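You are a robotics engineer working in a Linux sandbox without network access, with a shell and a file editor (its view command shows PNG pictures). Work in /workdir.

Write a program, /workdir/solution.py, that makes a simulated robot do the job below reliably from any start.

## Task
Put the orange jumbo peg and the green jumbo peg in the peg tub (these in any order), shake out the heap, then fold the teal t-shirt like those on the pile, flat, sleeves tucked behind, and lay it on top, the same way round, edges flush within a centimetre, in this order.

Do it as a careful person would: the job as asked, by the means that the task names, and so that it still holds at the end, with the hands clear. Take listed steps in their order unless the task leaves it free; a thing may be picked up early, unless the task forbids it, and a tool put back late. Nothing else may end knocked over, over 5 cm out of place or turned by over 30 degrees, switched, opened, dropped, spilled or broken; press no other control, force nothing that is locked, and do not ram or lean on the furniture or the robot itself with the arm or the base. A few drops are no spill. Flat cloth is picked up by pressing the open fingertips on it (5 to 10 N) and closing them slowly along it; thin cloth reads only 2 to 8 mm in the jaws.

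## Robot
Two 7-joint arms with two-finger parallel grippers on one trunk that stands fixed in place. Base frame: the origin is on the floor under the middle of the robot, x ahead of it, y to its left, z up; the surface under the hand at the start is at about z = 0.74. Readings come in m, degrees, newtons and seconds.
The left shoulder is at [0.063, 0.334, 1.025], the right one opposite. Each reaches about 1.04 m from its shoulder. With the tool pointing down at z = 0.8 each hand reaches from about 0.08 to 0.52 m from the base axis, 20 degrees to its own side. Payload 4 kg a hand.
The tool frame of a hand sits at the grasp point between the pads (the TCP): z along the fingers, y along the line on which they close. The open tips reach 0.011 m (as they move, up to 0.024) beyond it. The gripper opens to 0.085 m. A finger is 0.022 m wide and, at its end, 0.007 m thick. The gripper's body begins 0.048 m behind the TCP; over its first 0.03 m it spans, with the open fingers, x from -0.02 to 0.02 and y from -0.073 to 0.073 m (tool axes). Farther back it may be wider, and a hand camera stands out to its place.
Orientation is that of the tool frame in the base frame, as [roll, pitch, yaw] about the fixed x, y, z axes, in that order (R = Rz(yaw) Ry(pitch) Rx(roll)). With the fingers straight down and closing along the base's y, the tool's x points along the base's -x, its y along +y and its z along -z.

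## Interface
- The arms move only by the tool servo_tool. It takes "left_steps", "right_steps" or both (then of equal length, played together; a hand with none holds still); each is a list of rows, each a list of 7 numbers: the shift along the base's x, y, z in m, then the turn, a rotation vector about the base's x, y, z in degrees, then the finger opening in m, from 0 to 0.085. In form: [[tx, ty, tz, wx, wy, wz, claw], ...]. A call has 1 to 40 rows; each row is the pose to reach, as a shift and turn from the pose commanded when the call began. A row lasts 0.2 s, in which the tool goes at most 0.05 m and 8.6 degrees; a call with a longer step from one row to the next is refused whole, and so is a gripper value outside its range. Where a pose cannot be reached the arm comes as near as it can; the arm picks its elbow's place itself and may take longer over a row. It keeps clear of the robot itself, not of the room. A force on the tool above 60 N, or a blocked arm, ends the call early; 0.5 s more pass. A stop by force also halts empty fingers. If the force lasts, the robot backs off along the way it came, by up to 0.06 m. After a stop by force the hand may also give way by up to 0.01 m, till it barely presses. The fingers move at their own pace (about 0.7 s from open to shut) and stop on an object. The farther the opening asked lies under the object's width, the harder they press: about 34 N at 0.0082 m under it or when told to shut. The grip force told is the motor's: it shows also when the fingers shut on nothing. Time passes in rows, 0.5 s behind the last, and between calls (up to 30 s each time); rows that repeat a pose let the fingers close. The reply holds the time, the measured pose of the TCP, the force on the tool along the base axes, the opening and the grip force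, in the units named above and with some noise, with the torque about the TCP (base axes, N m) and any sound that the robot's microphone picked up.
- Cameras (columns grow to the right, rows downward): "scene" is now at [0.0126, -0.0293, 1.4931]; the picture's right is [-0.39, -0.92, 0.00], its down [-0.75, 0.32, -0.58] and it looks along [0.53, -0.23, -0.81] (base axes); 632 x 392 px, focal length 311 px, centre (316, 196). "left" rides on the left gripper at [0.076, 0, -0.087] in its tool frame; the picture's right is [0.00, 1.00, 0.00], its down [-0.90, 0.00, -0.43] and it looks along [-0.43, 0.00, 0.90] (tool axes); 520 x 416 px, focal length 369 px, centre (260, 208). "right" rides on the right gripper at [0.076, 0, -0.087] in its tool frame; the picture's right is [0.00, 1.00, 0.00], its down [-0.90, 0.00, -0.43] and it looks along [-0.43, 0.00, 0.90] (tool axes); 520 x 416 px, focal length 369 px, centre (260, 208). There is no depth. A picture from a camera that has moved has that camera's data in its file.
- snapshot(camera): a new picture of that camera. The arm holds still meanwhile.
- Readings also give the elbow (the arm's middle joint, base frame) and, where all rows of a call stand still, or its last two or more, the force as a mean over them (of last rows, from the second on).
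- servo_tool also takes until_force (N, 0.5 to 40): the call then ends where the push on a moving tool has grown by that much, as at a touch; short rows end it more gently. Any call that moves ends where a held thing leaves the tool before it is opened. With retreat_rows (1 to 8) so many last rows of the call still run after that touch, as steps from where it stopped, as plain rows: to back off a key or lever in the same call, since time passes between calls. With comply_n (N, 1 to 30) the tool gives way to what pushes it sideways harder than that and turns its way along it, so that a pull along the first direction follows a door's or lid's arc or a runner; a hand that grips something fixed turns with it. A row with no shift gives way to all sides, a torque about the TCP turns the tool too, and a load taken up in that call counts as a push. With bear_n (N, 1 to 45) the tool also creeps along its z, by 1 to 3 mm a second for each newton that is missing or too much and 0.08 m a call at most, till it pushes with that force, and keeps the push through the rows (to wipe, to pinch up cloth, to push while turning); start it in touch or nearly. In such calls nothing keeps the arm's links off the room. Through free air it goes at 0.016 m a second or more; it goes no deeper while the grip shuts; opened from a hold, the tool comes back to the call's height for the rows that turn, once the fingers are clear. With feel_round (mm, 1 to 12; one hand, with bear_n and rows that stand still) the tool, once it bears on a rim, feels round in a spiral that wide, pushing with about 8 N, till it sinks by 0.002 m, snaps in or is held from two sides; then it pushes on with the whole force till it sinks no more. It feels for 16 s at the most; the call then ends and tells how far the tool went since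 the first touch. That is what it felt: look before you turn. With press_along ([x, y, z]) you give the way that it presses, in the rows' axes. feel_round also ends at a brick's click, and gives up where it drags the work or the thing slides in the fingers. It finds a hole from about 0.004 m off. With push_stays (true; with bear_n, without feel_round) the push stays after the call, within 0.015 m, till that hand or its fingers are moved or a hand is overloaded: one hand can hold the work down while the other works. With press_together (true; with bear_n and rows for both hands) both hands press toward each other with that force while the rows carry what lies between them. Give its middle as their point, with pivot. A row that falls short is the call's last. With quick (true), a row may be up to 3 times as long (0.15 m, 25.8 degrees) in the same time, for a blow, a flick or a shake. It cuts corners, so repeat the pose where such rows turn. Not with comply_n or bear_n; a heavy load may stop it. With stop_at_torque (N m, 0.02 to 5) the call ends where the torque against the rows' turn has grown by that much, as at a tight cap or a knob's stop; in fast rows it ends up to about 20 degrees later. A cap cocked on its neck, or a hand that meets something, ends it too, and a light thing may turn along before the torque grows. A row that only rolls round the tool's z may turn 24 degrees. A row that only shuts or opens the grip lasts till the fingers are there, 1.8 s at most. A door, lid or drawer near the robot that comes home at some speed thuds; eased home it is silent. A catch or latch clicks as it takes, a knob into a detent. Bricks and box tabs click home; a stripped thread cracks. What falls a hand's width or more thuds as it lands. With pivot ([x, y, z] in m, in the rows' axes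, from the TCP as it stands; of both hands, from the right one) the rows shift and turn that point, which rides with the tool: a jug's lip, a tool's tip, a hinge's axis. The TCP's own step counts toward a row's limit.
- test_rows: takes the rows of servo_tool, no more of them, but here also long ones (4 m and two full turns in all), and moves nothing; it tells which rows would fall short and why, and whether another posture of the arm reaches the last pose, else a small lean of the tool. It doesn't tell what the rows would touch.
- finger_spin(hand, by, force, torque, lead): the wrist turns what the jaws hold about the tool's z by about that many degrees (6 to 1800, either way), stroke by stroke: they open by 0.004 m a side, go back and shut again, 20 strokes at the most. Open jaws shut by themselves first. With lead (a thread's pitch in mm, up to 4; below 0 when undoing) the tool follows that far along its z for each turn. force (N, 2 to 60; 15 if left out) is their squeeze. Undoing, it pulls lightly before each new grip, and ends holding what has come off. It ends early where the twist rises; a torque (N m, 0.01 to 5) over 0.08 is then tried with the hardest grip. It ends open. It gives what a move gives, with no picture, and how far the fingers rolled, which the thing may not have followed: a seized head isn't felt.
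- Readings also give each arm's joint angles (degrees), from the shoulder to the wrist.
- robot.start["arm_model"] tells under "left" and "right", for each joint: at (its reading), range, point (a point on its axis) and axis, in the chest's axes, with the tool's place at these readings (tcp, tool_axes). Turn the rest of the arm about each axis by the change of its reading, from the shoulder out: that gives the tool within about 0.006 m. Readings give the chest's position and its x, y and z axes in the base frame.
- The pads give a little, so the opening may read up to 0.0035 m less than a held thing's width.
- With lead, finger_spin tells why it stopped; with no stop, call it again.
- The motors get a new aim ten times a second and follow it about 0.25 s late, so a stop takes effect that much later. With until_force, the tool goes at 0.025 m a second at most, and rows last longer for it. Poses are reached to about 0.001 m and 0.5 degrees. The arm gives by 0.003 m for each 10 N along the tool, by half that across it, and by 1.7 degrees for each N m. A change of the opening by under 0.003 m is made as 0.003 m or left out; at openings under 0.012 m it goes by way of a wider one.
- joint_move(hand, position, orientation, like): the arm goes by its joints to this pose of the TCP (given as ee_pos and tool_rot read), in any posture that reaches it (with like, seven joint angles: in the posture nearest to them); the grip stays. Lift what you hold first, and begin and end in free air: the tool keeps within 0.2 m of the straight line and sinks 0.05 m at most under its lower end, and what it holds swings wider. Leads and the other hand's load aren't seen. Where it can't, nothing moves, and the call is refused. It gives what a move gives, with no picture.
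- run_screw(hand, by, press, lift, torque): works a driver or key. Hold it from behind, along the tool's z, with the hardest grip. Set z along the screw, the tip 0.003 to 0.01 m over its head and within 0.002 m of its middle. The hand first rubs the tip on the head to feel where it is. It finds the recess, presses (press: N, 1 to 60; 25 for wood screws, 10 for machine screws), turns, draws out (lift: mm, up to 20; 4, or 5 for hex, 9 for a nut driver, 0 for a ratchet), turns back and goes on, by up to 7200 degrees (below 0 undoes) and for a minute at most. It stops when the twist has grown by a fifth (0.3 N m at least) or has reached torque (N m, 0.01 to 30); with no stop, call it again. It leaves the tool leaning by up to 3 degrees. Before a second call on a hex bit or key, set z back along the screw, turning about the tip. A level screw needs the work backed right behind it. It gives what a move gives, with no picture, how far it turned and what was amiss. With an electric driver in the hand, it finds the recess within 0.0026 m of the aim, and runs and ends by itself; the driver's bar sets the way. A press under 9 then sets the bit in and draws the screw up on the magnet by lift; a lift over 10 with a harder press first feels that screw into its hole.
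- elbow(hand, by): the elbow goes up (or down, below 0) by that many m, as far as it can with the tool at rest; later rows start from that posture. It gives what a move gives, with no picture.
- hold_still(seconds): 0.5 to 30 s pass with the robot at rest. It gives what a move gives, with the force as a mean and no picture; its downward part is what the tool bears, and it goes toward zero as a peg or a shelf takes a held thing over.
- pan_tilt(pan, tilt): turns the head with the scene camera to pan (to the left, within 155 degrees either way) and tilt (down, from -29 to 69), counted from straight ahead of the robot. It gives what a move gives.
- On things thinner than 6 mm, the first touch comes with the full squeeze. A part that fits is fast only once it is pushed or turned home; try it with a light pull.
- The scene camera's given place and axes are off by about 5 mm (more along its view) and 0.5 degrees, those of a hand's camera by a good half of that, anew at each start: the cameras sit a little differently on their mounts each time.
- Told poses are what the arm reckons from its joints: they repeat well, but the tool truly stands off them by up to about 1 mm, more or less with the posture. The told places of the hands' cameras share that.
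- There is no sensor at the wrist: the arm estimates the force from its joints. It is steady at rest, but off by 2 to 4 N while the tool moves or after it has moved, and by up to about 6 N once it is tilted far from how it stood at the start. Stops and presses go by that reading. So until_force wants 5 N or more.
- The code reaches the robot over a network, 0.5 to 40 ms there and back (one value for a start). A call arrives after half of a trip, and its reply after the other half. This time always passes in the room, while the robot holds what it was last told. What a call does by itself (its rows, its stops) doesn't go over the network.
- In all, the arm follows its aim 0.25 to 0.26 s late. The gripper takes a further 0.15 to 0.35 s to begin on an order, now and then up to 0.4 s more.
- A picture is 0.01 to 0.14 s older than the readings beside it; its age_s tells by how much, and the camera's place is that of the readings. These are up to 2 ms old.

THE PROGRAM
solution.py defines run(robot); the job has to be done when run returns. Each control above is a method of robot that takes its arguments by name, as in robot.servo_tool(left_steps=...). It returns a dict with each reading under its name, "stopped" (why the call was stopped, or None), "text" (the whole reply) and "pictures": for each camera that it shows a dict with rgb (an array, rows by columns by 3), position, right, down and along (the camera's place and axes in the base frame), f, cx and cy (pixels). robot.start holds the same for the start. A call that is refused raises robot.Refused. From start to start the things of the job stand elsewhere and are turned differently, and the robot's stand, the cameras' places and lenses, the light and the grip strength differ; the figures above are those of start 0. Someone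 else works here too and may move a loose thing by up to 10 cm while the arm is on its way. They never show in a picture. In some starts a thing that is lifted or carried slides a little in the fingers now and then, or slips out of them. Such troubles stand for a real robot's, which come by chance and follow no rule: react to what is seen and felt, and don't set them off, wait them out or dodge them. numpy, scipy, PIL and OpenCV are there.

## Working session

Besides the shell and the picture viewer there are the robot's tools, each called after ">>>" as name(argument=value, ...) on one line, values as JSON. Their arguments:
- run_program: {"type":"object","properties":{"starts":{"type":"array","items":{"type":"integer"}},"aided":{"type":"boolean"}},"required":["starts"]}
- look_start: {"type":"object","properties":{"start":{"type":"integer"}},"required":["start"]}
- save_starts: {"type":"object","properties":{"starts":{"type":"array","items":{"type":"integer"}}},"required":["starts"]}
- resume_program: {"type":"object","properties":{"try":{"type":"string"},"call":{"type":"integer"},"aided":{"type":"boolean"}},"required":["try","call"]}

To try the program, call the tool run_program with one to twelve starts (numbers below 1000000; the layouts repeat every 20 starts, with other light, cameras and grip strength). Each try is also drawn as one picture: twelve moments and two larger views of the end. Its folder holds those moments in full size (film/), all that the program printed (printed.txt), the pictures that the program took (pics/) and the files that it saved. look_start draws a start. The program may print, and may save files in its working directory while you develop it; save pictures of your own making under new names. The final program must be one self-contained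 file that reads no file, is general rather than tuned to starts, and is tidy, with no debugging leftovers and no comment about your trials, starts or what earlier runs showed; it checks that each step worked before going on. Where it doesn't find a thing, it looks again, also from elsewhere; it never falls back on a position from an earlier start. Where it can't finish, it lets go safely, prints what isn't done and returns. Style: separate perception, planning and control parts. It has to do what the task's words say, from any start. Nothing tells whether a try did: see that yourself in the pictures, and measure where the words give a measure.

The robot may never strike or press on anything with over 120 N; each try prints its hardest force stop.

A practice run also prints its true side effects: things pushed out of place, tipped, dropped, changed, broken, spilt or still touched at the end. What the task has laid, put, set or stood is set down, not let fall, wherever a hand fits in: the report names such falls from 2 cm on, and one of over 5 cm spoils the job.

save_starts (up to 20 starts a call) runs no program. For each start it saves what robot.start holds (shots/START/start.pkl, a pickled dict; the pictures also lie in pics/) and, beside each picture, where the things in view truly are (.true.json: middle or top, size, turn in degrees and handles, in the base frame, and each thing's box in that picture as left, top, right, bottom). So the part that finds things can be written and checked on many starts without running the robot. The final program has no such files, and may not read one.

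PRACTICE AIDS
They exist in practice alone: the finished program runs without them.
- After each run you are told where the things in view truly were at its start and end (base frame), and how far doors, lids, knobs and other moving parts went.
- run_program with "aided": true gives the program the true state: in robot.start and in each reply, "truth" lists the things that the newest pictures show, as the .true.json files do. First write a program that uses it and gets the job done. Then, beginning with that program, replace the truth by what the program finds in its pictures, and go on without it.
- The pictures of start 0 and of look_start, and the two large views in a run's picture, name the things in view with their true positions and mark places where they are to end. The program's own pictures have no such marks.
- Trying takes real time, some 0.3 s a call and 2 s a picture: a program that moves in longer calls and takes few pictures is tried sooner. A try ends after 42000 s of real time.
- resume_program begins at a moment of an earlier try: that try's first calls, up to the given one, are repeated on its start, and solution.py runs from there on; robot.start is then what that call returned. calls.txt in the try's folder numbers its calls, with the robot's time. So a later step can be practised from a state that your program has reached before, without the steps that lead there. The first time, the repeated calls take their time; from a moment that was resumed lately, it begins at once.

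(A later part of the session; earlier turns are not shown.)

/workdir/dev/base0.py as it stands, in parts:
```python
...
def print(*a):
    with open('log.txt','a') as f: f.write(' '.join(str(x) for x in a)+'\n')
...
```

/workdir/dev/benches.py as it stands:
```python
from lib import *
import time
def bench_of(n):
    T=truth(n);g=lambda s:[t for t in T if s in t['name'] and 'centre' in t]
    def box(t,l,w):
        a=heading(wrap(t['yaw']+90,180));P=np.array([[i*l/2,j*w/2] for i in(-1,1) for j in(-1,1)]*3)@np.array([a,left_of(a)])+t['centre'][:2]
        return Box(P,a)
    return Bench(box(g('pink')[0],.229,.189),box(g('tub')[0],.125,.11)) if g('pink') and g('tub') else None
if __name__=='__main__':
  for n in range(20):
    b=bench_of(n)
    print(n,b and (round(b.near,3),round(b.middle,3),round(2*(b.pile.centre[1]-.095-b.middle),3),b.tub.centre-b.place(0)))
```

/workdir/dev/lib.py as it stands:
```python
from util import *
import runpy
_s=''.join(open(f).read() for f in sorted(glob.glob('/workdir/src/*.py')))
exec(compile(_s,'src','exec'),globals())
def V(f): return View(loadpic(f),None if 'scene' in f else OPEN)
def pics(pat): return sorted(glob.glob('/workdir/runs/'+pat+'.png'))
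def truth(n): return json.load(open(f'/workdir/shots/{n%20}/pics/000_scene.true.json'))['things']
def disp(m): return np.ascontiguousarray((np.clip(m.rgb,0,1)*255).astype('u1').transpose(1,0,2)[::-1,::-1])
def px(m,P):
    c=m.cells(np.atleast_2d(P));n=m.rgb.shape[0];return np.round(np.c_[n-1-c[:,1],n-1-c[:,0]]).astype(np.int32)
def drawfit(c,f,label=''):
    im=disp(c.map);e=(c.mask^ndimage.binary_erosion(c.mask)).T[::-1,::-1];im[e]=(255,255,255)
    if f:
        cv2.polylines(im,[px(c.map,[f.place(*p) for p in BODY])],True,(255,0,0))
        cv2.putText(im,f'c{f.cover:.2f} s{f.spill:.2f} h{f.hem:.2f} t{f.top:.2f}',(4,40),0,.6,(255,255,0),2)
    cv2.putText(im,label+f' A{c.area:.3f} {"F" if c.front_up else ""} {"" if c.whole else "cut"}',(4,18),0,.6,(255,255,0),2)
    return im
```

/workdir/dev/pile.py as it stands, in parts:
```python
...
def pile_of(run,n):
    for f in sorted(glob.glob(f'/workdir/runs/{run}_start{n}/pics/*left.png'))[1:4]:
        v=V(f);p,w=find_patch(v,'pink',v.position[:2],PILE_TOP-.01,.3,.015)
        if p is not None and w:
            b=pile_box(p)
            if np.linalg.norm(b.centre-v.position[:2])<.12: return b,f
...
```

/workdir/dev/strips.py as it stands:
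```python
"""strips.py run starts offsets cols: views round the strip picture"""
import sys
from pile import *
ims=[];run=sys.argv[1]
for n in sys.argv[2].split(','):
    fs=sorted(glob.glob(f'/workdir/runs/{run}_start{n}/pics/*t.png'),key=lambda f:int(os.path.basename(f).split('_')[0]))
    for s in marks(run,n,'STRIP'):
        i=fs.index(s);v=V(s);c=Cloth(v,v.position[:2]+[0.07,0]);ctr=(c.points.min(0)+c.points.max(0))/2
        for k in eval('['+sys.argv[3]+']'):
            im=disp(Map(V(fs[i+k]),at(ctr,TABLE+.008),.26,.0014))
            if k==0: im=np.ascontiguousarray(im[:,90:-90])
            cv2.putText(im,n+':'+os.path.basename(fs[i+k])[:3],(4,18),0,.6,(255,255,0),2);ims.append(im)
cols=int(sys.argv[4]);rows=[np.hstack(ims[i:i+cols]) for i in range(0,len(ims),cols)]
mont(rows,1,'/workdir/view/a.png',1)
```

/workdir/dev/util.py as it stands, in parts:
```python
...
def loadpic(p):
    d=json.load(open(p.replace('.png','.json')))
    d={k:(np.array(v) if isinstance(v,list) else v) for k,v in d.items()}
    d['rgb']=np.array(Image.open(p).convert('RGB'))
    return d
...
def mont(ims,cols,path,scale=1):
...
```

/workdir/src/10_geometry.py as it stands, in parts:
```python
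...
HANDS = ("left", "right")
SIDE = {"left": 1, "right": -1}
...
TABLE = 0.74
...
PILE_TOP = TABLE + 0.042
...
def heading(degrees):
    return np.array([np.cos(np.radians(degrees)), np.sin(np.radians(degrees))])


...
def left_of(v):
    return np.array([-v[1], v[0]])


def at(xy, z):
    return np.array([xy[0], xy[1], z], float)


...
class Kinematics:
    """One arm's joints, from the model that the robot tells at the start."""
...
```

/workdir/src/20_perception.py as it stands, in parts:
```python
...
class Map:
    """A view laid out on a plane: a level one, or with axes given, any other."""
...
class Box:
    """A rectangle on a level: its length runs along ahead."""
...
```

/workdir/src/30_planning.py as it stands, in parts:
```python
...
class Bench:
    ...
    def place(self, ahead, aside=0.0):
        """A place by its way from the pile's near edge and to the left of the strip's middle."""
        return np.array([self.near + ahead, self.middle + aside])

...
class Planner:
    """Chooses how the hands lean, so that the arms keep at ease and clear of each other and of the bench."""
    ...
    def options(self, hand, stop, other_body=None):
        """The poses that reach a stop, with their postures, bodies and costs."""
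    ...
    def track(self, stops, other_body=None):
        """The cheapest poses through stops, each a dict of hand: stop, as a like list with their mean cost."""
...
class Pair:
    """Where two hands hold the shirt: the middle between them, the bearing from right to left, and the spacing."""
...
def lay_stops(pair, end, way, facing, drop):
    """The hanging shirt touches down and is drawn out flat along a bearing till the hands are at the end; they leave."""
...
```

```bash
cd /workdir && grep -E "^pile|FIT|front_on|done|TROUBLE|track \((inf|[89]|[0-9][0-9])" runs/020_start214/log.txt | cut -c1-200; echo; grep -E "^pile|FIT|front_on|done|TROUBLE" runs/020_start218/log.txt | cut -c1-200; echo; grep -vE "^      " runs/020_start209/log.txt | cut -c1-110 | sed -n 8,62p; for n in 201 202 203 205 207 208 212 213 217; do echo $n $(grep -E "^pile" runs/020_start$n/log.txt | head -1 | cut -c1-90); grep -E "FIT" runs/020_start$n/log.txt | tail -1| cut -c1-120;  grep -cE "FIT" runs/020_start$n/log.txt; done
```

```text
pile [0.544 0.133] 1.87007476944067 0.21663671802208384 0.18027778005996256 tub [ 0.72  -0.522]
  > shake_out done 
  > FIT area 0.089 front False cover 0.58 spill 0.009 hem 0.60 top 0.34 up 0.160 down -172 collar [ 1.071 -0.101]
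  > lay_by_tips done 
  > FIT area 0.101 front False cover 0.72 spill 0.002 hem 0.95 top 0.41 up 0.114 down -172 collar [ 1.037 -0.162]
  > front_on True
  > track (inf, None) 
  > track (inf, None) 
  > track (inf, None) 
  > FIT area 0.035 front False cover 0.25 spill 0.020 hem 0.68 top 0.39 up 0.313 down -3 collar [ 0.291 -0.209]
  > shake_out done 
  > FIT area 0.084 front False cover 0.56 spill 0.008 hem 0.61 top 0.36 up 0.170 down -172 collar [ 1.069 -0.076]
  > FIT area 0.084 front False cover 0.56 spill 0.009 hem 0.59 top 0.37 up 0.166 down -172 collar [ 1.07  -0.079]
  > FIT area 0.024 front False cover 0.18 spill 0.002 hem 0.45 top 0.38 up 0.414 down 71 collar [ 0.482 -0.505]
  > shake_out done 
  > FIT area 0.081 front False cover 0.53 spill 0.013 hem 0.61 top 0.40 up 0.223 down -167 collar [ 1.082 -0.106]
  > lay_by_tips done 
  > FIT area 0.098 front False cover 0.70 spill 0.002 hem 0.84 top 0.38 up 0.113 down -175 collar [ 1.041 -0.154]
  > front_on False
  > lay_by_hem done 
  > FIT area 0.124 front False cover 0.84 spill 0.003 hem 0.91 top 0.61 up 0.056 down 5 collar [ 0.462 -0.233]

pile [0.443 0.228] 1.874696357268378 0.2190736934519517 0.18239317058867605 tub [ 0.628 -0.367]
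  > shake_out done 
  > FIT area 0.081 front True cover 0.60 spill 0.018 hem 0.66 top 0.34 up 0.029 down -112 collar [0.822 0.249]
  > lay_by_tips done 
  > FIT area 0.101 front False cover 0.74 spill 0.002 hem 0.80 top 0.37 up 0.088 down -167 collar [0.882 0.037]
  > front_on True
  > lay_by_hem done 
  > FIT area 0.110 front False cover 0.82 spill 0.003 hem 0.77 top 0.48 up 0.039 down 91 collar [ 0.537 -0.34 ]
  > lay_by_tips done 
  > FIT area 0.085 front False cover 0.65 spill 0.005 hem 0.56 top 0.37 up 0.051 down 115 collar [ 0.813 -0.308]
  > shake_out done 
  > FIT area 0.094 front True cover 0.61 spill 0.009 hem 0.61 top 0.37 up 0.141 down -165 collar [0.938 0.018]
  > lay_by_tips done 
  > FIT area 0.109 front False cover 0.76 spill 0.004 hem 0.97 top 0.37 up 0.102 down -169 collar [0.894 0.011]
  > front_on True
  > lay_by_hem done 
  > FIT area 0.123 front False cover 0.89 spill 0.004 hem 0.96 top 0.51 up 0.036 down 92 collar [ 0.544 -0.332]
  > front_on False
  > lay_by_hem done 
  > FIT area 0.139 front False cover 0.98 spill 0.011 hem 0.94 top 0.75 up -0.002 down 4 collar [ 0.336 -0.113]
pile [0.442 0.228] 1.828790069362151 0.2197813382883012 0.18244522981821457

#8 snap scene own [ 0.515  0.076  0.741  0.524  0.004  0.741  0.421 -0.052  0.741  0.596  0.052  0.741] neck [
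#9 joint 0  t=24.2 real=18 
#10 snap right own [ 0.515  0.076  0.741  0.524  0.004  0.741  0.421 -0.052  0.741  0.596  0.052  0.741] neck 
pile [0.397 0.246] 2.2662486393282406 0.21821573405847966 0.1790892776393701 tub [ 0.569 -0.334]
#11 joint 0  t=25.1 real=20 
#12 snap right own [ 0.515  0.076  0.741  0.524  0.004  0.741  0.421 -0.052  0.741  0.596  0.052  0.741] neck 
  > track (0.18, {'r': [0, 0, 0]}) 
#13 joint 0  t=31.5 real=27 
#14 snap right own [ 0.515  0.076  0.741  0.524  0.004  0.741  0.421 -0.052  0.741  0.596  0.052  0.741] neck 
#15 servo 2  t=33.4 real=31 
#16 servo 21 {'until_force': 6} t=37.9 real=35 STOP stopped in row 20 (right hand): the force on the tool chan
#17 servo 1  t=38.6 real=36 
#18 servo 1  t=40.1 real=37 
#19 servo 2  t=41.0 real=38 
  > track (0.18, {'r': [0, 0, 0]}) 
#20 servo 5  t=42.6 real=40 
#21 snap right own [ 0.515  0.076  0.741  0.524  0.004  0.741  0.421 -0.052  0.741  0.596  0.052  0.741] neck 
#22 servo 22 {'until_force': 5} t=47.6 real=46 STOP stopped in row 22 (right hand): the force on the tool chan
#23 servo 1  t=48.8 real=47 
#24 servo 2  t=49.7 real=48 
#25 servo 1  t=51.0 real=49 
#26 joint 0  t=56.0 real=52 
#27 snap right own [ 0.515  0.076  0.741  0.524  0.004  0.741  0.421 -0.052  0.741  0.596  0.052  0.741] neck 
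  > track (0.18, {'r': [0, 0, 0]}) 
#28 joint 0  t=62.8 real=59 
#29 snap right own [ 0.515  0.076  0.741  0.524  0.004  0.741  0.421 -0.052  0.741  0.596  0.052  0.741] neck 
#30 servo 2  t=64.2 real=62 
#31 servo 21 {'until_force': 6} t=68.3 real=65 STOP stopped in row 18 (right hand): the force on the tool chan
#32 servo 1  t=69.0 real=66 
#33 servo 1  t=70.2 real=67 
#34 servo 2  t=71.1 real=68 
  > track (0.18, {'r': [0, 0, 0]}) 
#35 servo 5  t=72.8 real=70 
#36 snap right own [ 0.515  0.076  0.741  0.524  0.004  0.741  0.421 -0.052  0.741  0.596  0.052  0.741] neck 
#37 servo 22 {'until_force': 5} t=74.4 real=72 STOP stopped in row 5 (right hand): the force on the tool chang
#38 servo 1  t=75.1 real=73 
#39 joint 0  t=80.2 real=79 
#40 snap right own [ 0.515  0.076  0.741  0.524  0.004  0.741  0.421 -0.052  0.741  0.596  0.052  0.741] neck 
  > track (2.03, {'r': [26, 0, 0]}) 
#41 servo 12  t=83.3 real=84 
#42 snap right own [ 0.515  0.076  0.741  0.524  0.004  0.741  0.421 -0.052  0.741  0.596  0.052  0.741] neck 
#43 servo 22 {'until_force': 5} t=87.0 real=89 STOP stopped in row 16 (right hand): the force on the tool chan
#44 servo 1  t=88.1 real=90 
#45 servo 2  t=89.0 real=90 
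#46 servo 1  t=90.5 real=92 
#47 joint 0  t=95.5 real=95 
#48 snap right own [ 0.515  0.076  0.741  0.524  0.004  0.741  0.421 -0.052  0.741  0.596  0.052  0.741] neck 
#49 joint 0  t=98.8 real=100 
#50 snap right own [ 0.515  0.076  0.741  0.524  0.004  0.741  0.421 -0.052  0.741  0.596  0.052  0.741] neck 
#51 joint 0  t=104.2 real=105 
#52 snap right own [ 0.515  0.076  0.741  0.524  0.004  0.741  0.421 -0.052  0.741  0.596  0.052  0.741] neck 
#53 joint 0  t=109.4 real=111 
#54 snap right own [ 0.515  0.076  0.741  0.524  0.004  0.741  0.421 -0.052  0.741  0.596  0.052  0.741] neck 
#55 joint 0  t=113.8 real=116 
#56 snap right own [ 0.515  0.076  0.741  0.524  0.004  0.741  0.421 -0.052  0.741  0.596  0.052  0.741] neck 
201 pile [0.396 0.181] 1.4279522130471802 0.2194677706726899 0.18118053286740599 tub [ 0.579 -
  > FIT area 0.141 front False cover 0.98 spill 0.023 hem 0.95 top 0.79 up -0.007 down 8 collar [ 0.342 -0.159]
4
202 pile [0.493 0.11 ] 3.121850504448607 0.21794882347473937 0.18097237614749678 tub [ 0.684 -
  > FIT area 0.138 front False cover 0.97 spill 0.011 hem 0.91 top 0.75 up -0.001 down 5 collar [ 0.39  -0.228]
4
203 pile [0.401 0.149] -5.482562745724748 0.21504580609655605 0.17802612035052107 tub [ 0.582
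  > FIT area 0.128 front False cover 0.94 spill 0.003 hem 0.91 top 0.69 up 0.004 down 2 collar [ 0.329 -0.164]
4
205 pile [0.456 0.21 ] 1.2003504975132162 0.2213125628549647 0.18318691448899882 tub [ 0.642 -
  > FIT area 0.136 front False cover 0.96 spill 0.007 hem 0.93 top 0.77 up -0.001 down 6 collar [ 0.346 -0.11 ]
4
207 pile [0.392 0.18 ] 2.0786752451151886 0.21874284922371362 0.18211364671876382 tub [ 0.57
  > FIT area 0.136 front False cover 0.94 spill 0.004 hem 0.80 top 0.79 up 0.001 down -1 collar [ 0.344 -0.152]
3
208 pile [0.392 0.283] 2.2383286928799224 0.2152112318160626 0.17821897543565582 tub [ 0.565 -
  > FIT area 0.140 front False cover 0.97 spill 0.011 hem 0.94 top 0.75 up -0.003 down 6 collar [ 0.335 -0.04 ]
4
212 pile [0.451 0.12 ] 1.7244979164765295 0.21624652662584498 0.17907200177494798 tub [ 0.627
  > FIT area 0.140 front False cover 0.97 spill 0.011 hem 0.90 top 0.75 up -0.003 down 4 collar [ 0.34  -0.207]
4
213 pile [0.573 0.319] 2.5669686407878056 0.21888655200600993 0.1824821040527264 tub [ 0.716 -
  > FIT area 0.135 front False cover 0.95 spill 0.010 hem 0.84 top 0.77 up -0.002 down 6 collar [ 0.462 -0.041]
4
217 pile [0.49 0.128] 1.5301512009034521 0.21541959218561113 0.17865460398846703 tub [ 0.694
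  > FIT area 0.138 front False cover 0.96 spill 0.010 hem 0.91 top 0.74 up -0.001 down 6 collar [ 0.39  -0.234]
4
```

```bash
cd /workdir/dev && python3 strips.py 020 201,202,203,205,207,208,212,213,217,218 "-2,-1,0" 6
```

```text
(no output)
```

View /workdir/view/a.png

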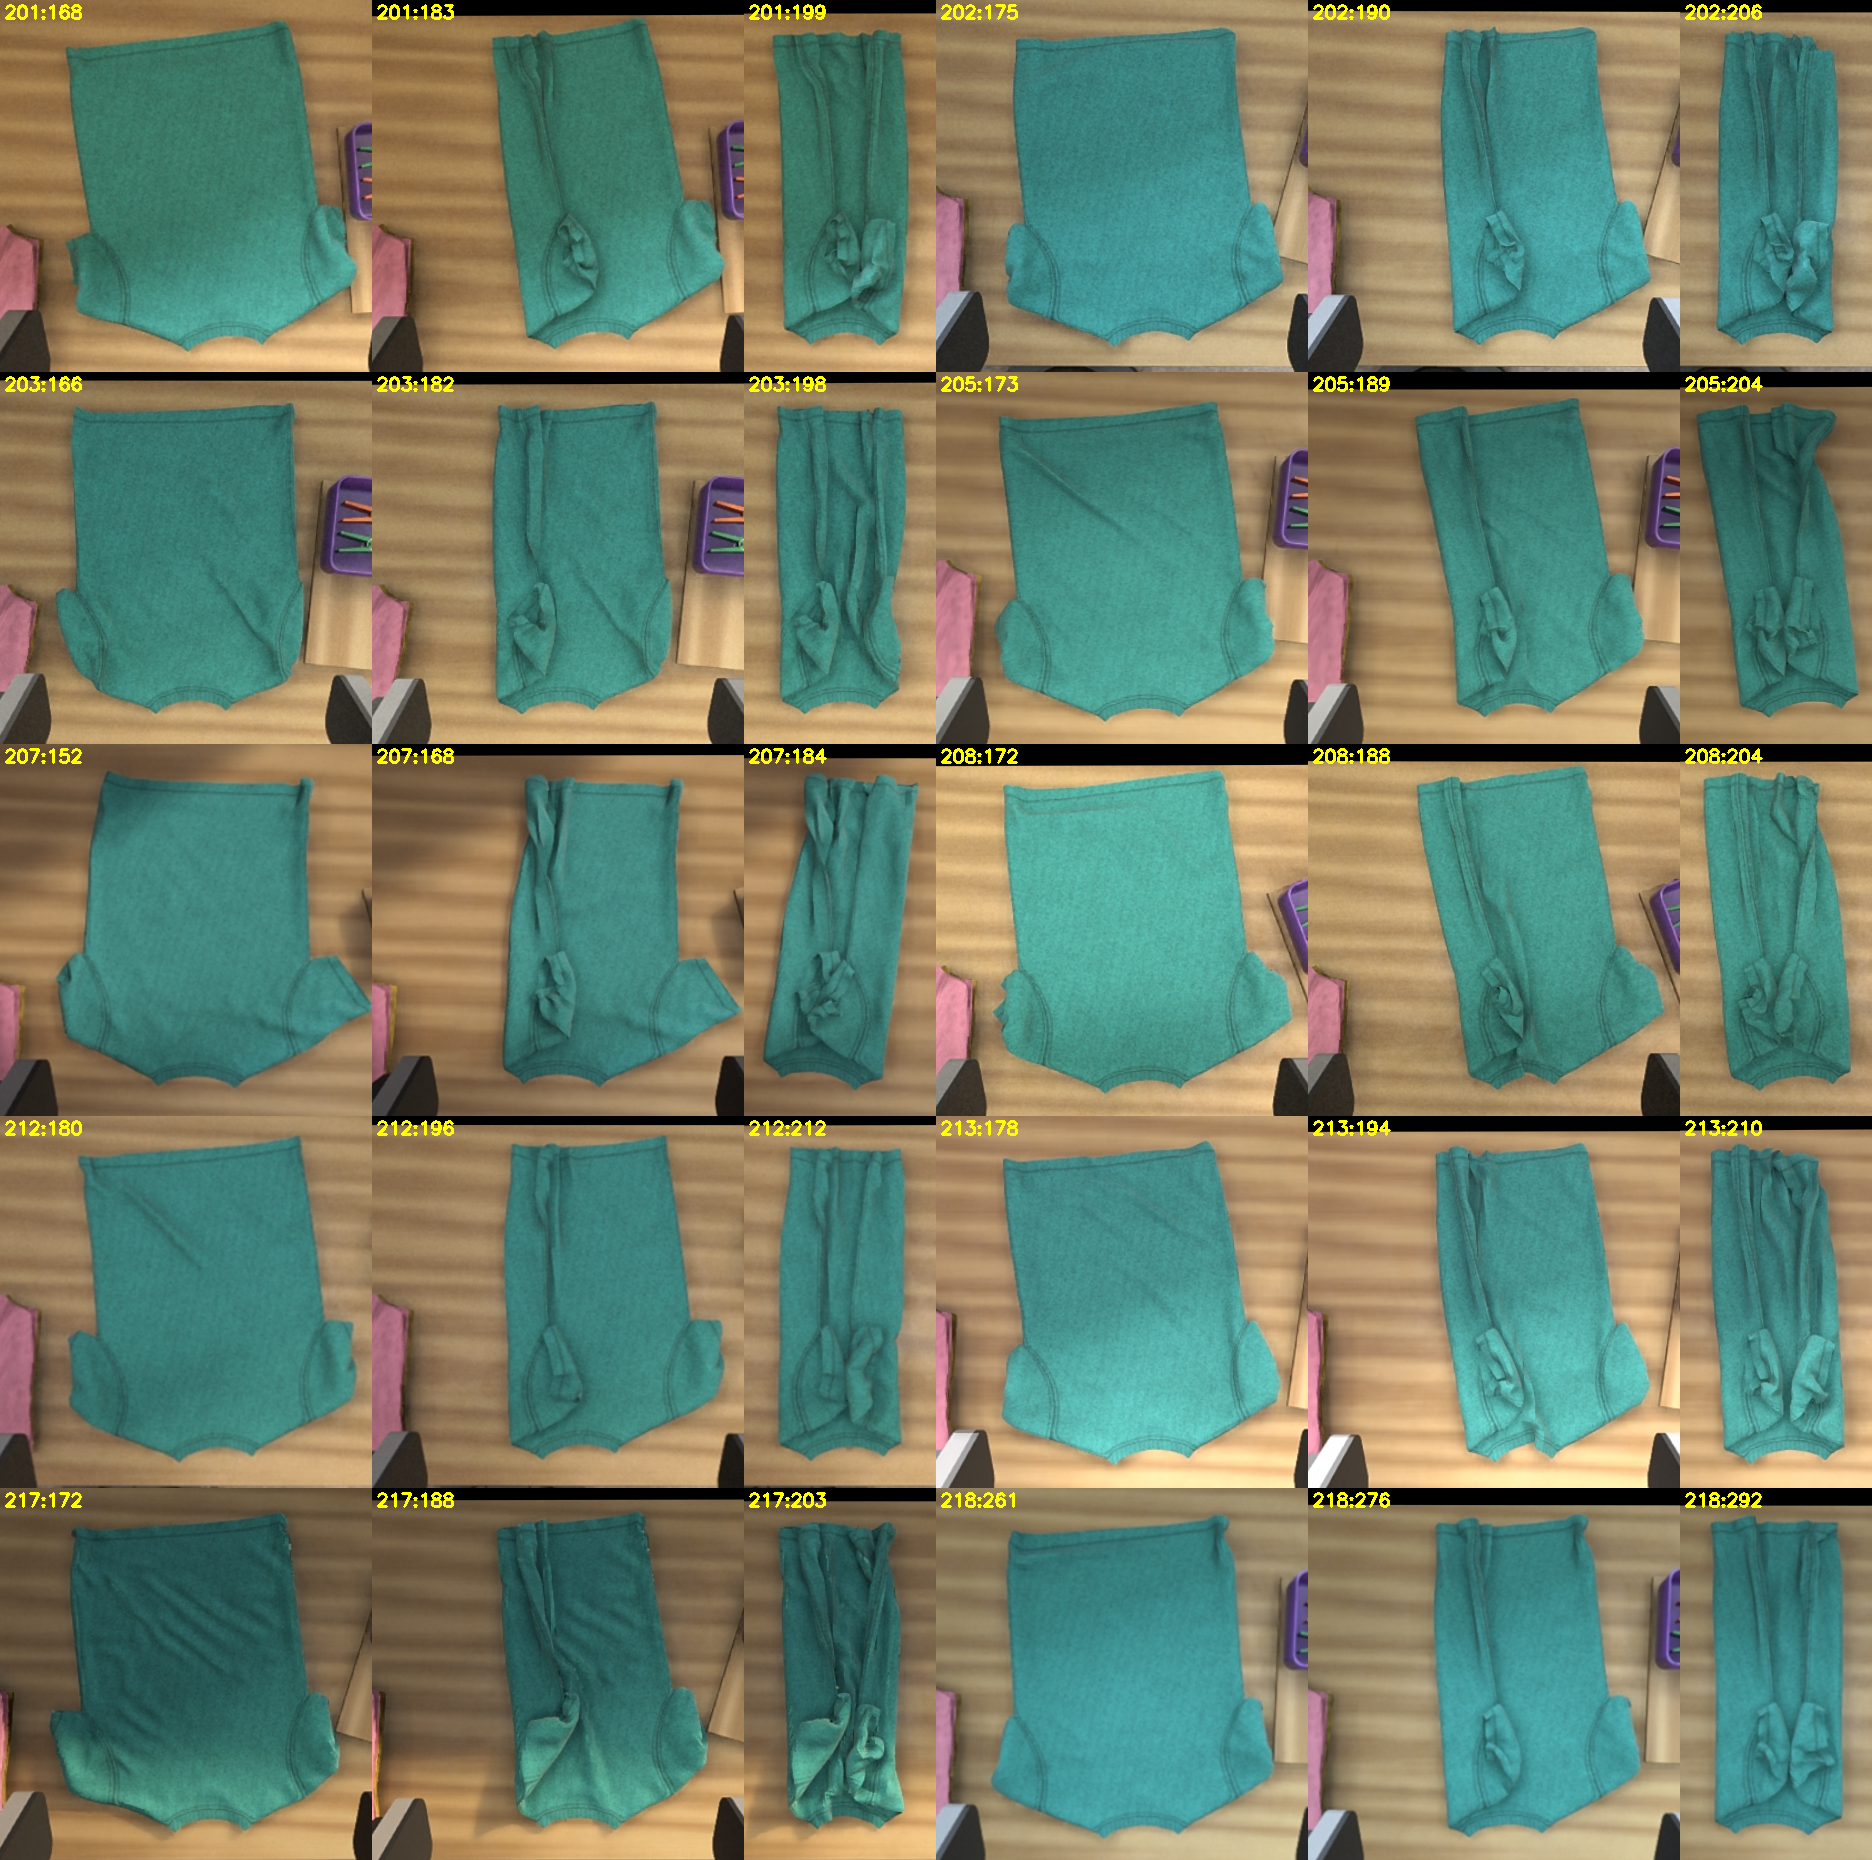

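```bash
cd /workdir && grep -n -m1 "front_on True" -B26 -A22 runs/020_start214/log.txt | cut -c1-170; grep -n "left the tool" -B14 -A8 runs/020_start214/log.txt | cut -c1-170; sed -n '/^#3[5-9] /,+1p;/^#4[0-4] /,+1p;/^#2[0-3] /,+1p' runs/020_start209/log.txt | grep "^   " | cut -c1-150
```

```text
217-  > FIT area 0.101 front False cover 0.72 spill 0.002 hem 0.95 top 0.41 up 0.114 down -172 collar [ 1.037 -0.162]
218-  > track (0.95, {'l': [0, 15, 30, 45], 'r': [0, 0, 15, 30]}) 
219-#102 joint 0  t=257.8 real=1775 
220-      r [ 0.36 -0.46  1.1 ] F [1.0, -3.2, -0.9] gap 0.0853 0.0 q [-23  -9   4 107  -3  68  12]
221-#103 joint 0  t=261.7 real=1777 
222-      l [ 0.602 -0.084  0.871] F [-1.1, -0.9, 1.5] gap 0.0848 0.1 q [ 37  62   0  37   0  82 -46]
223-#104 joint 0  t=264.8 real=1780 
224-      r [ 0.643 -0.361  0.87 ] F [0.9, -1.6, -0.2] gap 0.0853 0.0 q [-4 46 -1 70  1 64 11]
225-#105 servo 4  t=266.1 real=1784 
226-      l [ 0.602 -0.084  0.771] F [0.9, -1.1, 1.3] gap 0.0424 0.0 q [ 37  68   0  42   0  71 -45]
227-      r [ 0.642 -0.362  0.772] F [0.5, -2.2, -0.1] gap 0.042 0.2 q [-4 53 -1 76  1 51 11]
228-#106 servo 12 {'bear_n': 7.65, 'press_along': [0, 0, -1]} t=275.2 real=1893 
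229-      l [ 0.603 -0.087  0.766] F [1.7, -4.9, 7.7] gap 0.0088 3.1 q [ 37  68   0  43   0  69 -45]
230-      r [ 0.644 -0.358  0.766] F [-0.8, 2.6, 7.6] gap 0.0027 34.9 q [-4 54 -1 75  1 50 11]
231-  > track (0.95, {'l': [1, 15, 30, 45], 'r': [1, 0, 15, 30]}) 
232-#107 servo 14  t=278.7 real=1937 
233-      l [ 0.593 -0.06   1.27 ] F [-2.9, -2.4, 0.4] gap 0.0036 25.8 q [ 28  20  -7  57  -7  60 -32]
234-      r [ 0.592 -0.351  1.276] F [2.1, -0.7, -1.2] gap 0.0027 35.1 q [-3 11  0 59 -1 80  2]
235-#108 servo 1 {'until_force': 5} t=279.4 real=1945 
236-      l [ 0.593 -0.057  1.271] F [-2.7, -2.7, 1.1] gap 0.0036 25.6 q [ 27  20  -7  58  -7  60 -31]
237-      r [ 0.592 -0.353  1.275] F [0.4, 0.6, -0.4] gap 0.0027 35.0 q [-3 12  0 59 -1 80  3]
238-#109 servo 5 {'quick': True} t=281.6 real=1969 
239-      l [ 0.593 -0.057  1.272] F [-2.8, -3.1, 2.2] gap 0.0036 25.7 q [ 27  20  -7  57  -7  60 -32]
240-      r [ 0.592 -0.354  1.275] F [-0.6, -0.5, -0.6] gap 0.0027 35.1 q [-3 11  0 59 -1 80  3]
241-#110 pan_t 0 {'pan': -19.287739601703834, 'tilt': 50.0} t=282.8 real=1982 
242-#111 snap scene own [ 0.582 -0.354  1.249  0.596 -0.068  1.25   0.611 -0.042  0.946  0.599 -0.387  0.965] neck [0.629, -0.224, 0.894] open 0.16 top 1.281 corners [ 0.
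243:  > front_on True
244-  > track (inf, None) 
245-  > track (inf, None) 
246-  > track (inf, None) 
247-#112 servo 1  t=283.8 real=1996 
248-      l [ 0.624 -0.057  1.274] F [-3.9, -2.5, 2.4] gap 0.0036 26.0 q [ 26  24  -7  50  -8  62 -30]
249-      r [ 0.623 -0.353  1.276] F [0.5, 0.8, 0.5] gap 0.0027 34.7 q [-3 16  0 52 -1 82  2]
250-#113 servo 10  t=286.4 real=2027 
251-      l [ 0.626 -0.058  0.827] F [-1.7, -3.3, 0.9] gap 0.0036 26.3 q [ 15  50 -23 100 -11 -11 -11]
252-      r [ 0.624 -0.353  0.831] F [0.8, -0.4, 0.8] gap 0.0027 34.7 q [ -4  36  -2 112  -1   2   4]
253-#114 servo 14 {'until_force': 6} t=289.9 real=2086 STOP stopped in row 14 (left hand): the force on the tool changed by as much as was asked; the commanded pose now l
254-      l [ 0.628 -0.06   0.769] F [-3.4, -1.8, 2.5] gap 0.0036 25.5 q [ 14  58 -24 100  -8 -18 -11]
255-      r [ 0.625 -0.353  0.772] F [1.3, -0.4, 3.4] gap 0.0027 34.5 q [ -5  44  -2 114   0  -8   4]
256-#115 servo 1  t=291.3 real=2107 
257-      l [ 0.63  -0.057  0.77 ] F [-3.3, -0.6, 6.3] gap 0.0407 0.0 q [ 14  58 -24 100  -8 -18 -11]
258-      r [ 0.623 -0.354  0.771] F [1.8, -2.8, 1.4] gap 0.0397 0.2 q [ -4  44  -2 114  -1  -7   4]
259-#116 servo 2  t=292.8 real=2126 
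260-      l [ 0.627 -0.058  0.855] F [-2.1, -1.2, 2.3] gap 0.0853 0.0 q [ 15  46 -22 100 -12  -7 -12]
261-#117 joint 0  t=297.3 real=2185 
262-      l [0.359 0.46  1.1  ] F [-0.7, 0.2, 2.4] gap 0.0853 0.0 q [-23  -9   3 107  -3  67  12]
263-#118 servo 2  t=298.2 real=2194 
264-      r [ 0.623 -0.355  0.858] F [1.5, -1.7, 0.6] gap 0.0853 0.1 q [ -4  32  -2 111  -1   6   3]
265-#119 joint 0  t=301.9 real=2202 
330-#146 joint 0  t=374.9 real=2791 
331-      r [ 0.632 -0.111  1.246] F [2.2, -1.0, 0.4] gap 0.0853 0.0 q [ 28  23  -1  50  16  78 -28]
332-#147 snap right own [ 0.911 -0.369  0.742  0.723 -0.18   0.754  0.847  0.146  0.757  0.654 -0.282  0.741] neck [0.682, -0.022, 0.742] open 0.57 top 0.768 corners [ 0.
333-  > FIT area 0.084 front False cover 0.56 spill 0.008 hem 0.61 top 0.36 up 0.170 down -172 collar [ 1.069 -0.076]
334-  > track (1.15, {'l': [35, 15, 15, 30], 'r': [0, 0, 0, 15]}) 
335-#148 joint 0  t=378.7 real=2795 
336-      r [ 0.36 -0.46  1.1 ] F [0.8, -2.4, -2.0] gap 0.0853 0.1 q [-23  -9   3 106  -2  68  12]
337-#149 joint 0  t=384.2 real=2798 
338-      l [0.816 0.087 0.856] F [-2.3, -0.6, 3.3] gap 0.0848 0.1 q [ 29  69  -1  34  35  65 104]
339-#150 joint 0  t=387.5 real=2800 
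340-      r [ 0.673 -0.264  0.871] F [1.4, -2.2, -0.6] gap 0.0853 0.1 q [ 5 50 -2 61  2 69 18]
341-#151 servo 4  t=389.4 real=2810 
342-      l [0.844 0.106 0.774] F [-2.0, -2.6, 1.8] gap 0.042 0.1 q [ 27  78   0  27  35  61 106]
343-      r [ 0.673 -0.265  0.772] F [1.7, -0.9, -0.3] gap 0.0412 0.0 q [ 6 57  0 66  0 57 18]
344:#152 servo 12 {'bear_n': 8.05, 'press_along': [0, 0, -1]} t=393.1 real=2857 STOP stopped in row 9 (left hand): the held thing left the tool; the commanded pose is now
345-      l [0.844 0.104 0.766] F [-2.2, -2.2, 2.2] gap 0.0151 1.9 q [ 27  79   0  27  35  60 105]
346-      r [ 0.677 -0.264  0.768] F [0.8, -1.8, 1.3] gap 0.0067 1.6 q [ 6 57  0 66  0 55 18]
347-#153 servo 1  t=394.4 real=2874 
348-      l [0.844 0.104 0.766] F [-2.1, -2.2, 1.5] gap 0.0399 0.2 q [ 27  79   0  27  35  60 105]
349-      r [ 0.677 -0.264  0.766] F [0.1, -1.5, -0.3] gap 0.0399 0.0 q [ 6 57  0 66  0 55 18]
350-#154 servo 3  t=395.5 real=2885 
351-      l [0.844 0.104 0.857] F [-1.2, -1.9, 2.4] gap 0.0848 0.0 q [ 27  73  -1  24  34  68 110]
352-#155 joint 0  t=401.1 real=2939 
--
368-#163 joint 0  t=418.9 real=2958 
369-      l [0.809 0.085 0.856] F [-0.2, -2.8, 1.9] gap 0.0848 0.0 q [ 29  68  -1  36  37  64 103]
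370-#164 joint 0  t=422.3 real=2960 
371-      r [ 0.673 -0.267  0.871] F [0.9, -1.4, -1.6] gap 0.0853 0.1 q [ 5 50 -1 61  1 69 22]
372-#165 servo 4  t=424.4 real=2972 
373-      l [0.837 0.105 0.774] F [-0.7, -2.3, 1.6] gap 0.042 0.1 q [ 27  76  -1  31  37  60 104]
374-      r [ 0.673 -0.267  0.771] F [-0.7, -1.6, -0.5] gap 0.0424 0.0 q [ 5 57 -1 66  1 57 22]
375-#166 servo 12 {'bear_n': 7.2, 'press_along': [0, 0, -1]} t=434.3 real=3109 
376-      l [0.837 0.105 0.766] F [-1.5, 1.2, 7.2] gap 0.008 8.8 q [ 27  77   0  31  37  59 102]
377-      r [ 0.676 -0.267  0.767] F [-0.2, -1.3, 7.3] gap 0.0036 27.5 q [ 5 57 -1 66  1 55 22]
378-  > track (0.92, {'l': [35, 15, 15, 30], 'r': [1, 0, 0, 15]}) 
379-#167 servo 14  t=437.8 real=3160 
380-      l [0.596 0.003 1.206] F [-1.9, -1.7, 1.7] gap 0.0071 6.6 q [ 20  25 -21  55  12  72  84]
381-      r [ 0.598 -0.417  1.208] F [0.7, 0.1, -2.6] gap 0.0036 26.9 q [-7 26 -5 45 11 98 58]
382:#168 servo 9 {'until_force': 5} t=440.0 real=3191 STOP stopped in row 9 (left hand): the held thing left the tool; the commanded pose is now the measured one
383-      l [0.596 0.043 1.207] F [-2.2, -0.3, 1.6] gap 0.0 22.9 q [ 14  22 -22  59   8  70  88]
384-      r [ 0.598 -0.458  1.207] F [0.8, -0.9, -2.1] gap 0.0036 26.7 q [-11  27  -5  44  10  97  62]
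385-#169 servo 1  t=441.7 real=3212 
386-      l [0.596 0.044 1.207] F [-2.1, -0.3, 1.4] gap 0.0848 0.0 q [ 14  22 -22  59   8  70  88]
387-#170 joint 0  t=446.2 real=3260 
388-      l [0.36  0.46  1.101] F [0.3, -0.5, 0.3] gap 0.0848 0.1 q [-24  -9   2 106  -3  68  12]
389-#171 servo 6  t=448.8 real=3287 
390-      r [ 0.632 -0.208  1.208] F [0.0, -2.2, -1.2] gap 0.0036 27.6 q [ 18  40  -4  20  17 112  39]
      r [ 0.548 -0.34   0.838] F [-1.6, 0.7, 0.3] gap 0.0197 42.2 q [-4 38 -5 95  4 48 86]
      r [ 0.549 -0.341  0.778] F [-1.1, 2.5, 0.9] gap 0.03 0.1 q [-4 44 -4 97  4 39 87]
      r [ 0.591 -0.341  0.839] F [-1.5, 0.7, 0.8] gap 0.02 41.5 q [  2  42   6  86  -4  53 -86]
      r [ 0.59  -0.341  0.865] F [-0.4, 1.0, -1.7] gap 0.02 41.5 q [  2  40   6  84  -4  56 -85]
      r [ 0.439 -0.334  1.049] F [0.6, 2.8, -0.2] gap 0.02 41.4 q [  4  -7   4 118   0  43   1]
      r [ 0.549 -0.327  0.839] F [-1.0, 0.9, -2.0] gap 0.02 41.9 q [-3 38 -6 95  5 48 86]
      r [ 0.549 -0.327  0.798] F [-1.0, 1.5, 1.1] gap 0.0297 0.1 q [-3 42 -5 97  5 42 85]
```

```bash
cd /workdir/dev && python3 - <<'EOF'
from lib import *
fs=sorted(glob.glob('/workdir/runs/020_start209/pics/*right.png'),key=lambda f:int(os.path.basename(f).split('_')[0]))
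print([os.path.basename(f) for f in fs])
ims=[]
for f in fs[2:11]:
    im=np.ascontiguousarray(loadpic(f)['rgb']);cv2.putText(im,os.path.basename(f),(4,18),0,.6,(255,255,0),2);ims.append(im)
mont(ims,3,'/workdir/view/a.png',1)
EOF
```

```text
['000_right.png', '013_right.png', '015_right.png', '018_right.png', '026_right.png', '034_right.png', '037_right.png', '045_right.png', '051_right.png', '053_right.png', '061_right.png', '063_right.png', '066_right.png', '068_right.png', '071_right.png']
```

View /workdir/view/a.png

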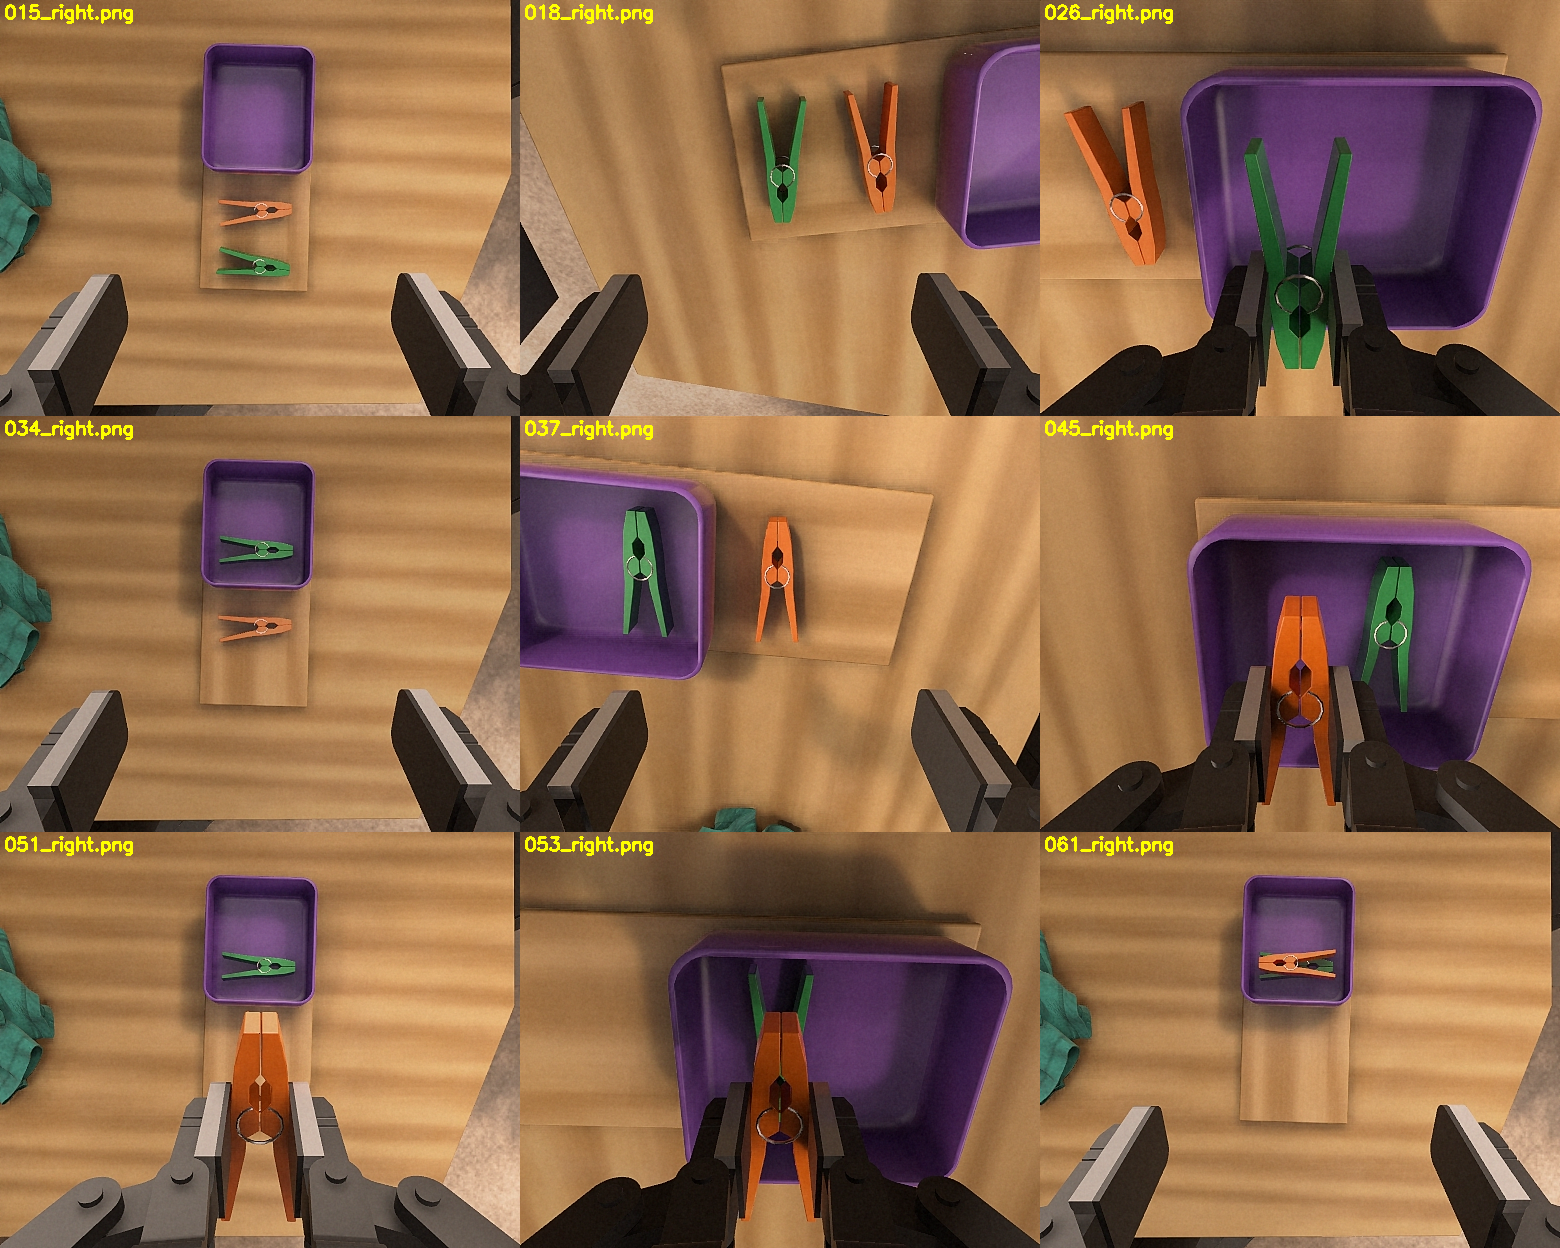

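```bash
cd /workdir/dev && cat > t4.py <<'EOF'
from benches import *
import pickle
start=pickle.load(open('/workdir/shots/19/start.pkl','rb'))
K={h:Kinematics(start,h) for h in HANDS};P=Planner(K)
for n in range(20):
    b=bench_of(n)
    if b is None: continue
    P.bench=b;c=b.place(.17);pair=Pair({h:at(c+SIDE[h]*np.array([0,.148]),TABLE+.52) for h in HANDS},{h:90. for h in HANDS})
    out=[]
    for nearer in (0,.03,.05,.08):
        st=lay_stops(pair,b.place(.2,b.width/2-.05)-[nearer,0],90.,0.,b.width-.16)
        bad=[f'{i}{h[0]}' for i,s in enumerate(st) for h in HANDS if not P.options(h,s[h])]
        out.append((round(P.track(st)[1],1),bad))
        if out[-1][0]<3: break
    print(n,round(b.near,3),round(b.middle,3),round(b.width,2),out)
EOF
python3 t4.py
```

```text
0 0.284 -0.151 0.46 [(1.6, [])]
1 0.282 -0.119 0.41 [(1.5, [])]
2 0.376 -0.214 0.46 [(2.1, [])]
4 0.332 0.036 0.4 [(1.4, [])]
5 0.342 -0.091 0.41 [(1.6, [])]
6 0.282 -0.215 0.5 [(1.8, [])]
7 0.282 -0.159 0.49 [(1.6, [])]
8 0.283 -0.027 0.43 [(1.4, [])]
9 0.288 -0.063 0.43 [(1.4, [])]
10 0.434 -0.138 0.44 [(1.9, [])]
11 0.397 0.011 0.45 [(1.6, [])]
12 0.34 -0.208 0.48 [(2.0, [])]
13 0.463 -0.022 0.49 [(1.9, [])]
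14 0.432 -0.212 0.5 [(inf, ['2l']), (inf, ['2l']), (inf, ['2l']), (2.0, [])]
15 0.43 -0.014 0.42 [(1.7, [])]
16 0.383 -0.098 0.47 [(1.9, [])]
17 0.382 -0.215 0.5 [(inf, ['2l']), (2.0, [])]
18 0.333 -0.084 0.44 [(1.6, [])]
19 0.243 -0.176 0.52 [(1.6, [])]
```

```bash
cd /workdir/dev && for r in 018 019; do grep -h -m1 "^pile" ../runs/${r}_*/log.txt | awk '{printf "%.3f x %.3f; ", $(NF-4-($0~/tub \[ /?1:0)),$(NF-3-($0~/tub \[ /?1:0))}'; echo; done; python3 - <<'EOF'
from ex import *
ims=[]
for n,c,yaw in ((201,(.397,.182),-89),(205,(.456,.208),-90),(213,(.578,.317),-88),(202,(.491,.112),-88)):
    b,f=pile_of('020',n);a=heading(yaw+90)
    t=Box(np.array([[i*.229/2,j*.189/2] for i in(-1,1) for j in(-1,1)]*3)@np.array([a,left_of(a)])+c,a)
    m=Map(V(f),at(b.centre,PILE_TOP-.01),.14,.0006);im=disp(m)
    for q,col in((b,(255,255,255)),(t,(0,255,0))): cv2.polylines(im,[px(m,[q.place(i*q.length/2,j*q.width/2) for i,j in((1,1),(1,-1),(-1,-1),(-1,1))])],True,col)
    ims.append(im)
mont(ims,4,'/workdir/view/a.png',1)
EOF
```

```text
0.222 x 0.184; 0.223 x 0.185; 0.216 x 0.179; 0.215 x 0.179; 0.182 x 0.000; 0.219 x 0.182; 0.221 x 0.182; 0.219 x 0.180; 0.214 x 0.179; 0.217 x 0.181; 0.217 x 0.180; 0.218 x 0.181; 
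0.215 x 0.179; 0.220 x 0.183; 0.221 x 0.184; 0.219 x 0.181; 0.221 x 0.183; 0.221 x 0.183; 0.216 x 0.179; 0.182 x 0.000; 0.218 x 0.181; 0.224 x 0.184; 0.219 x 0.182; 0.221 x 0.182; 
```

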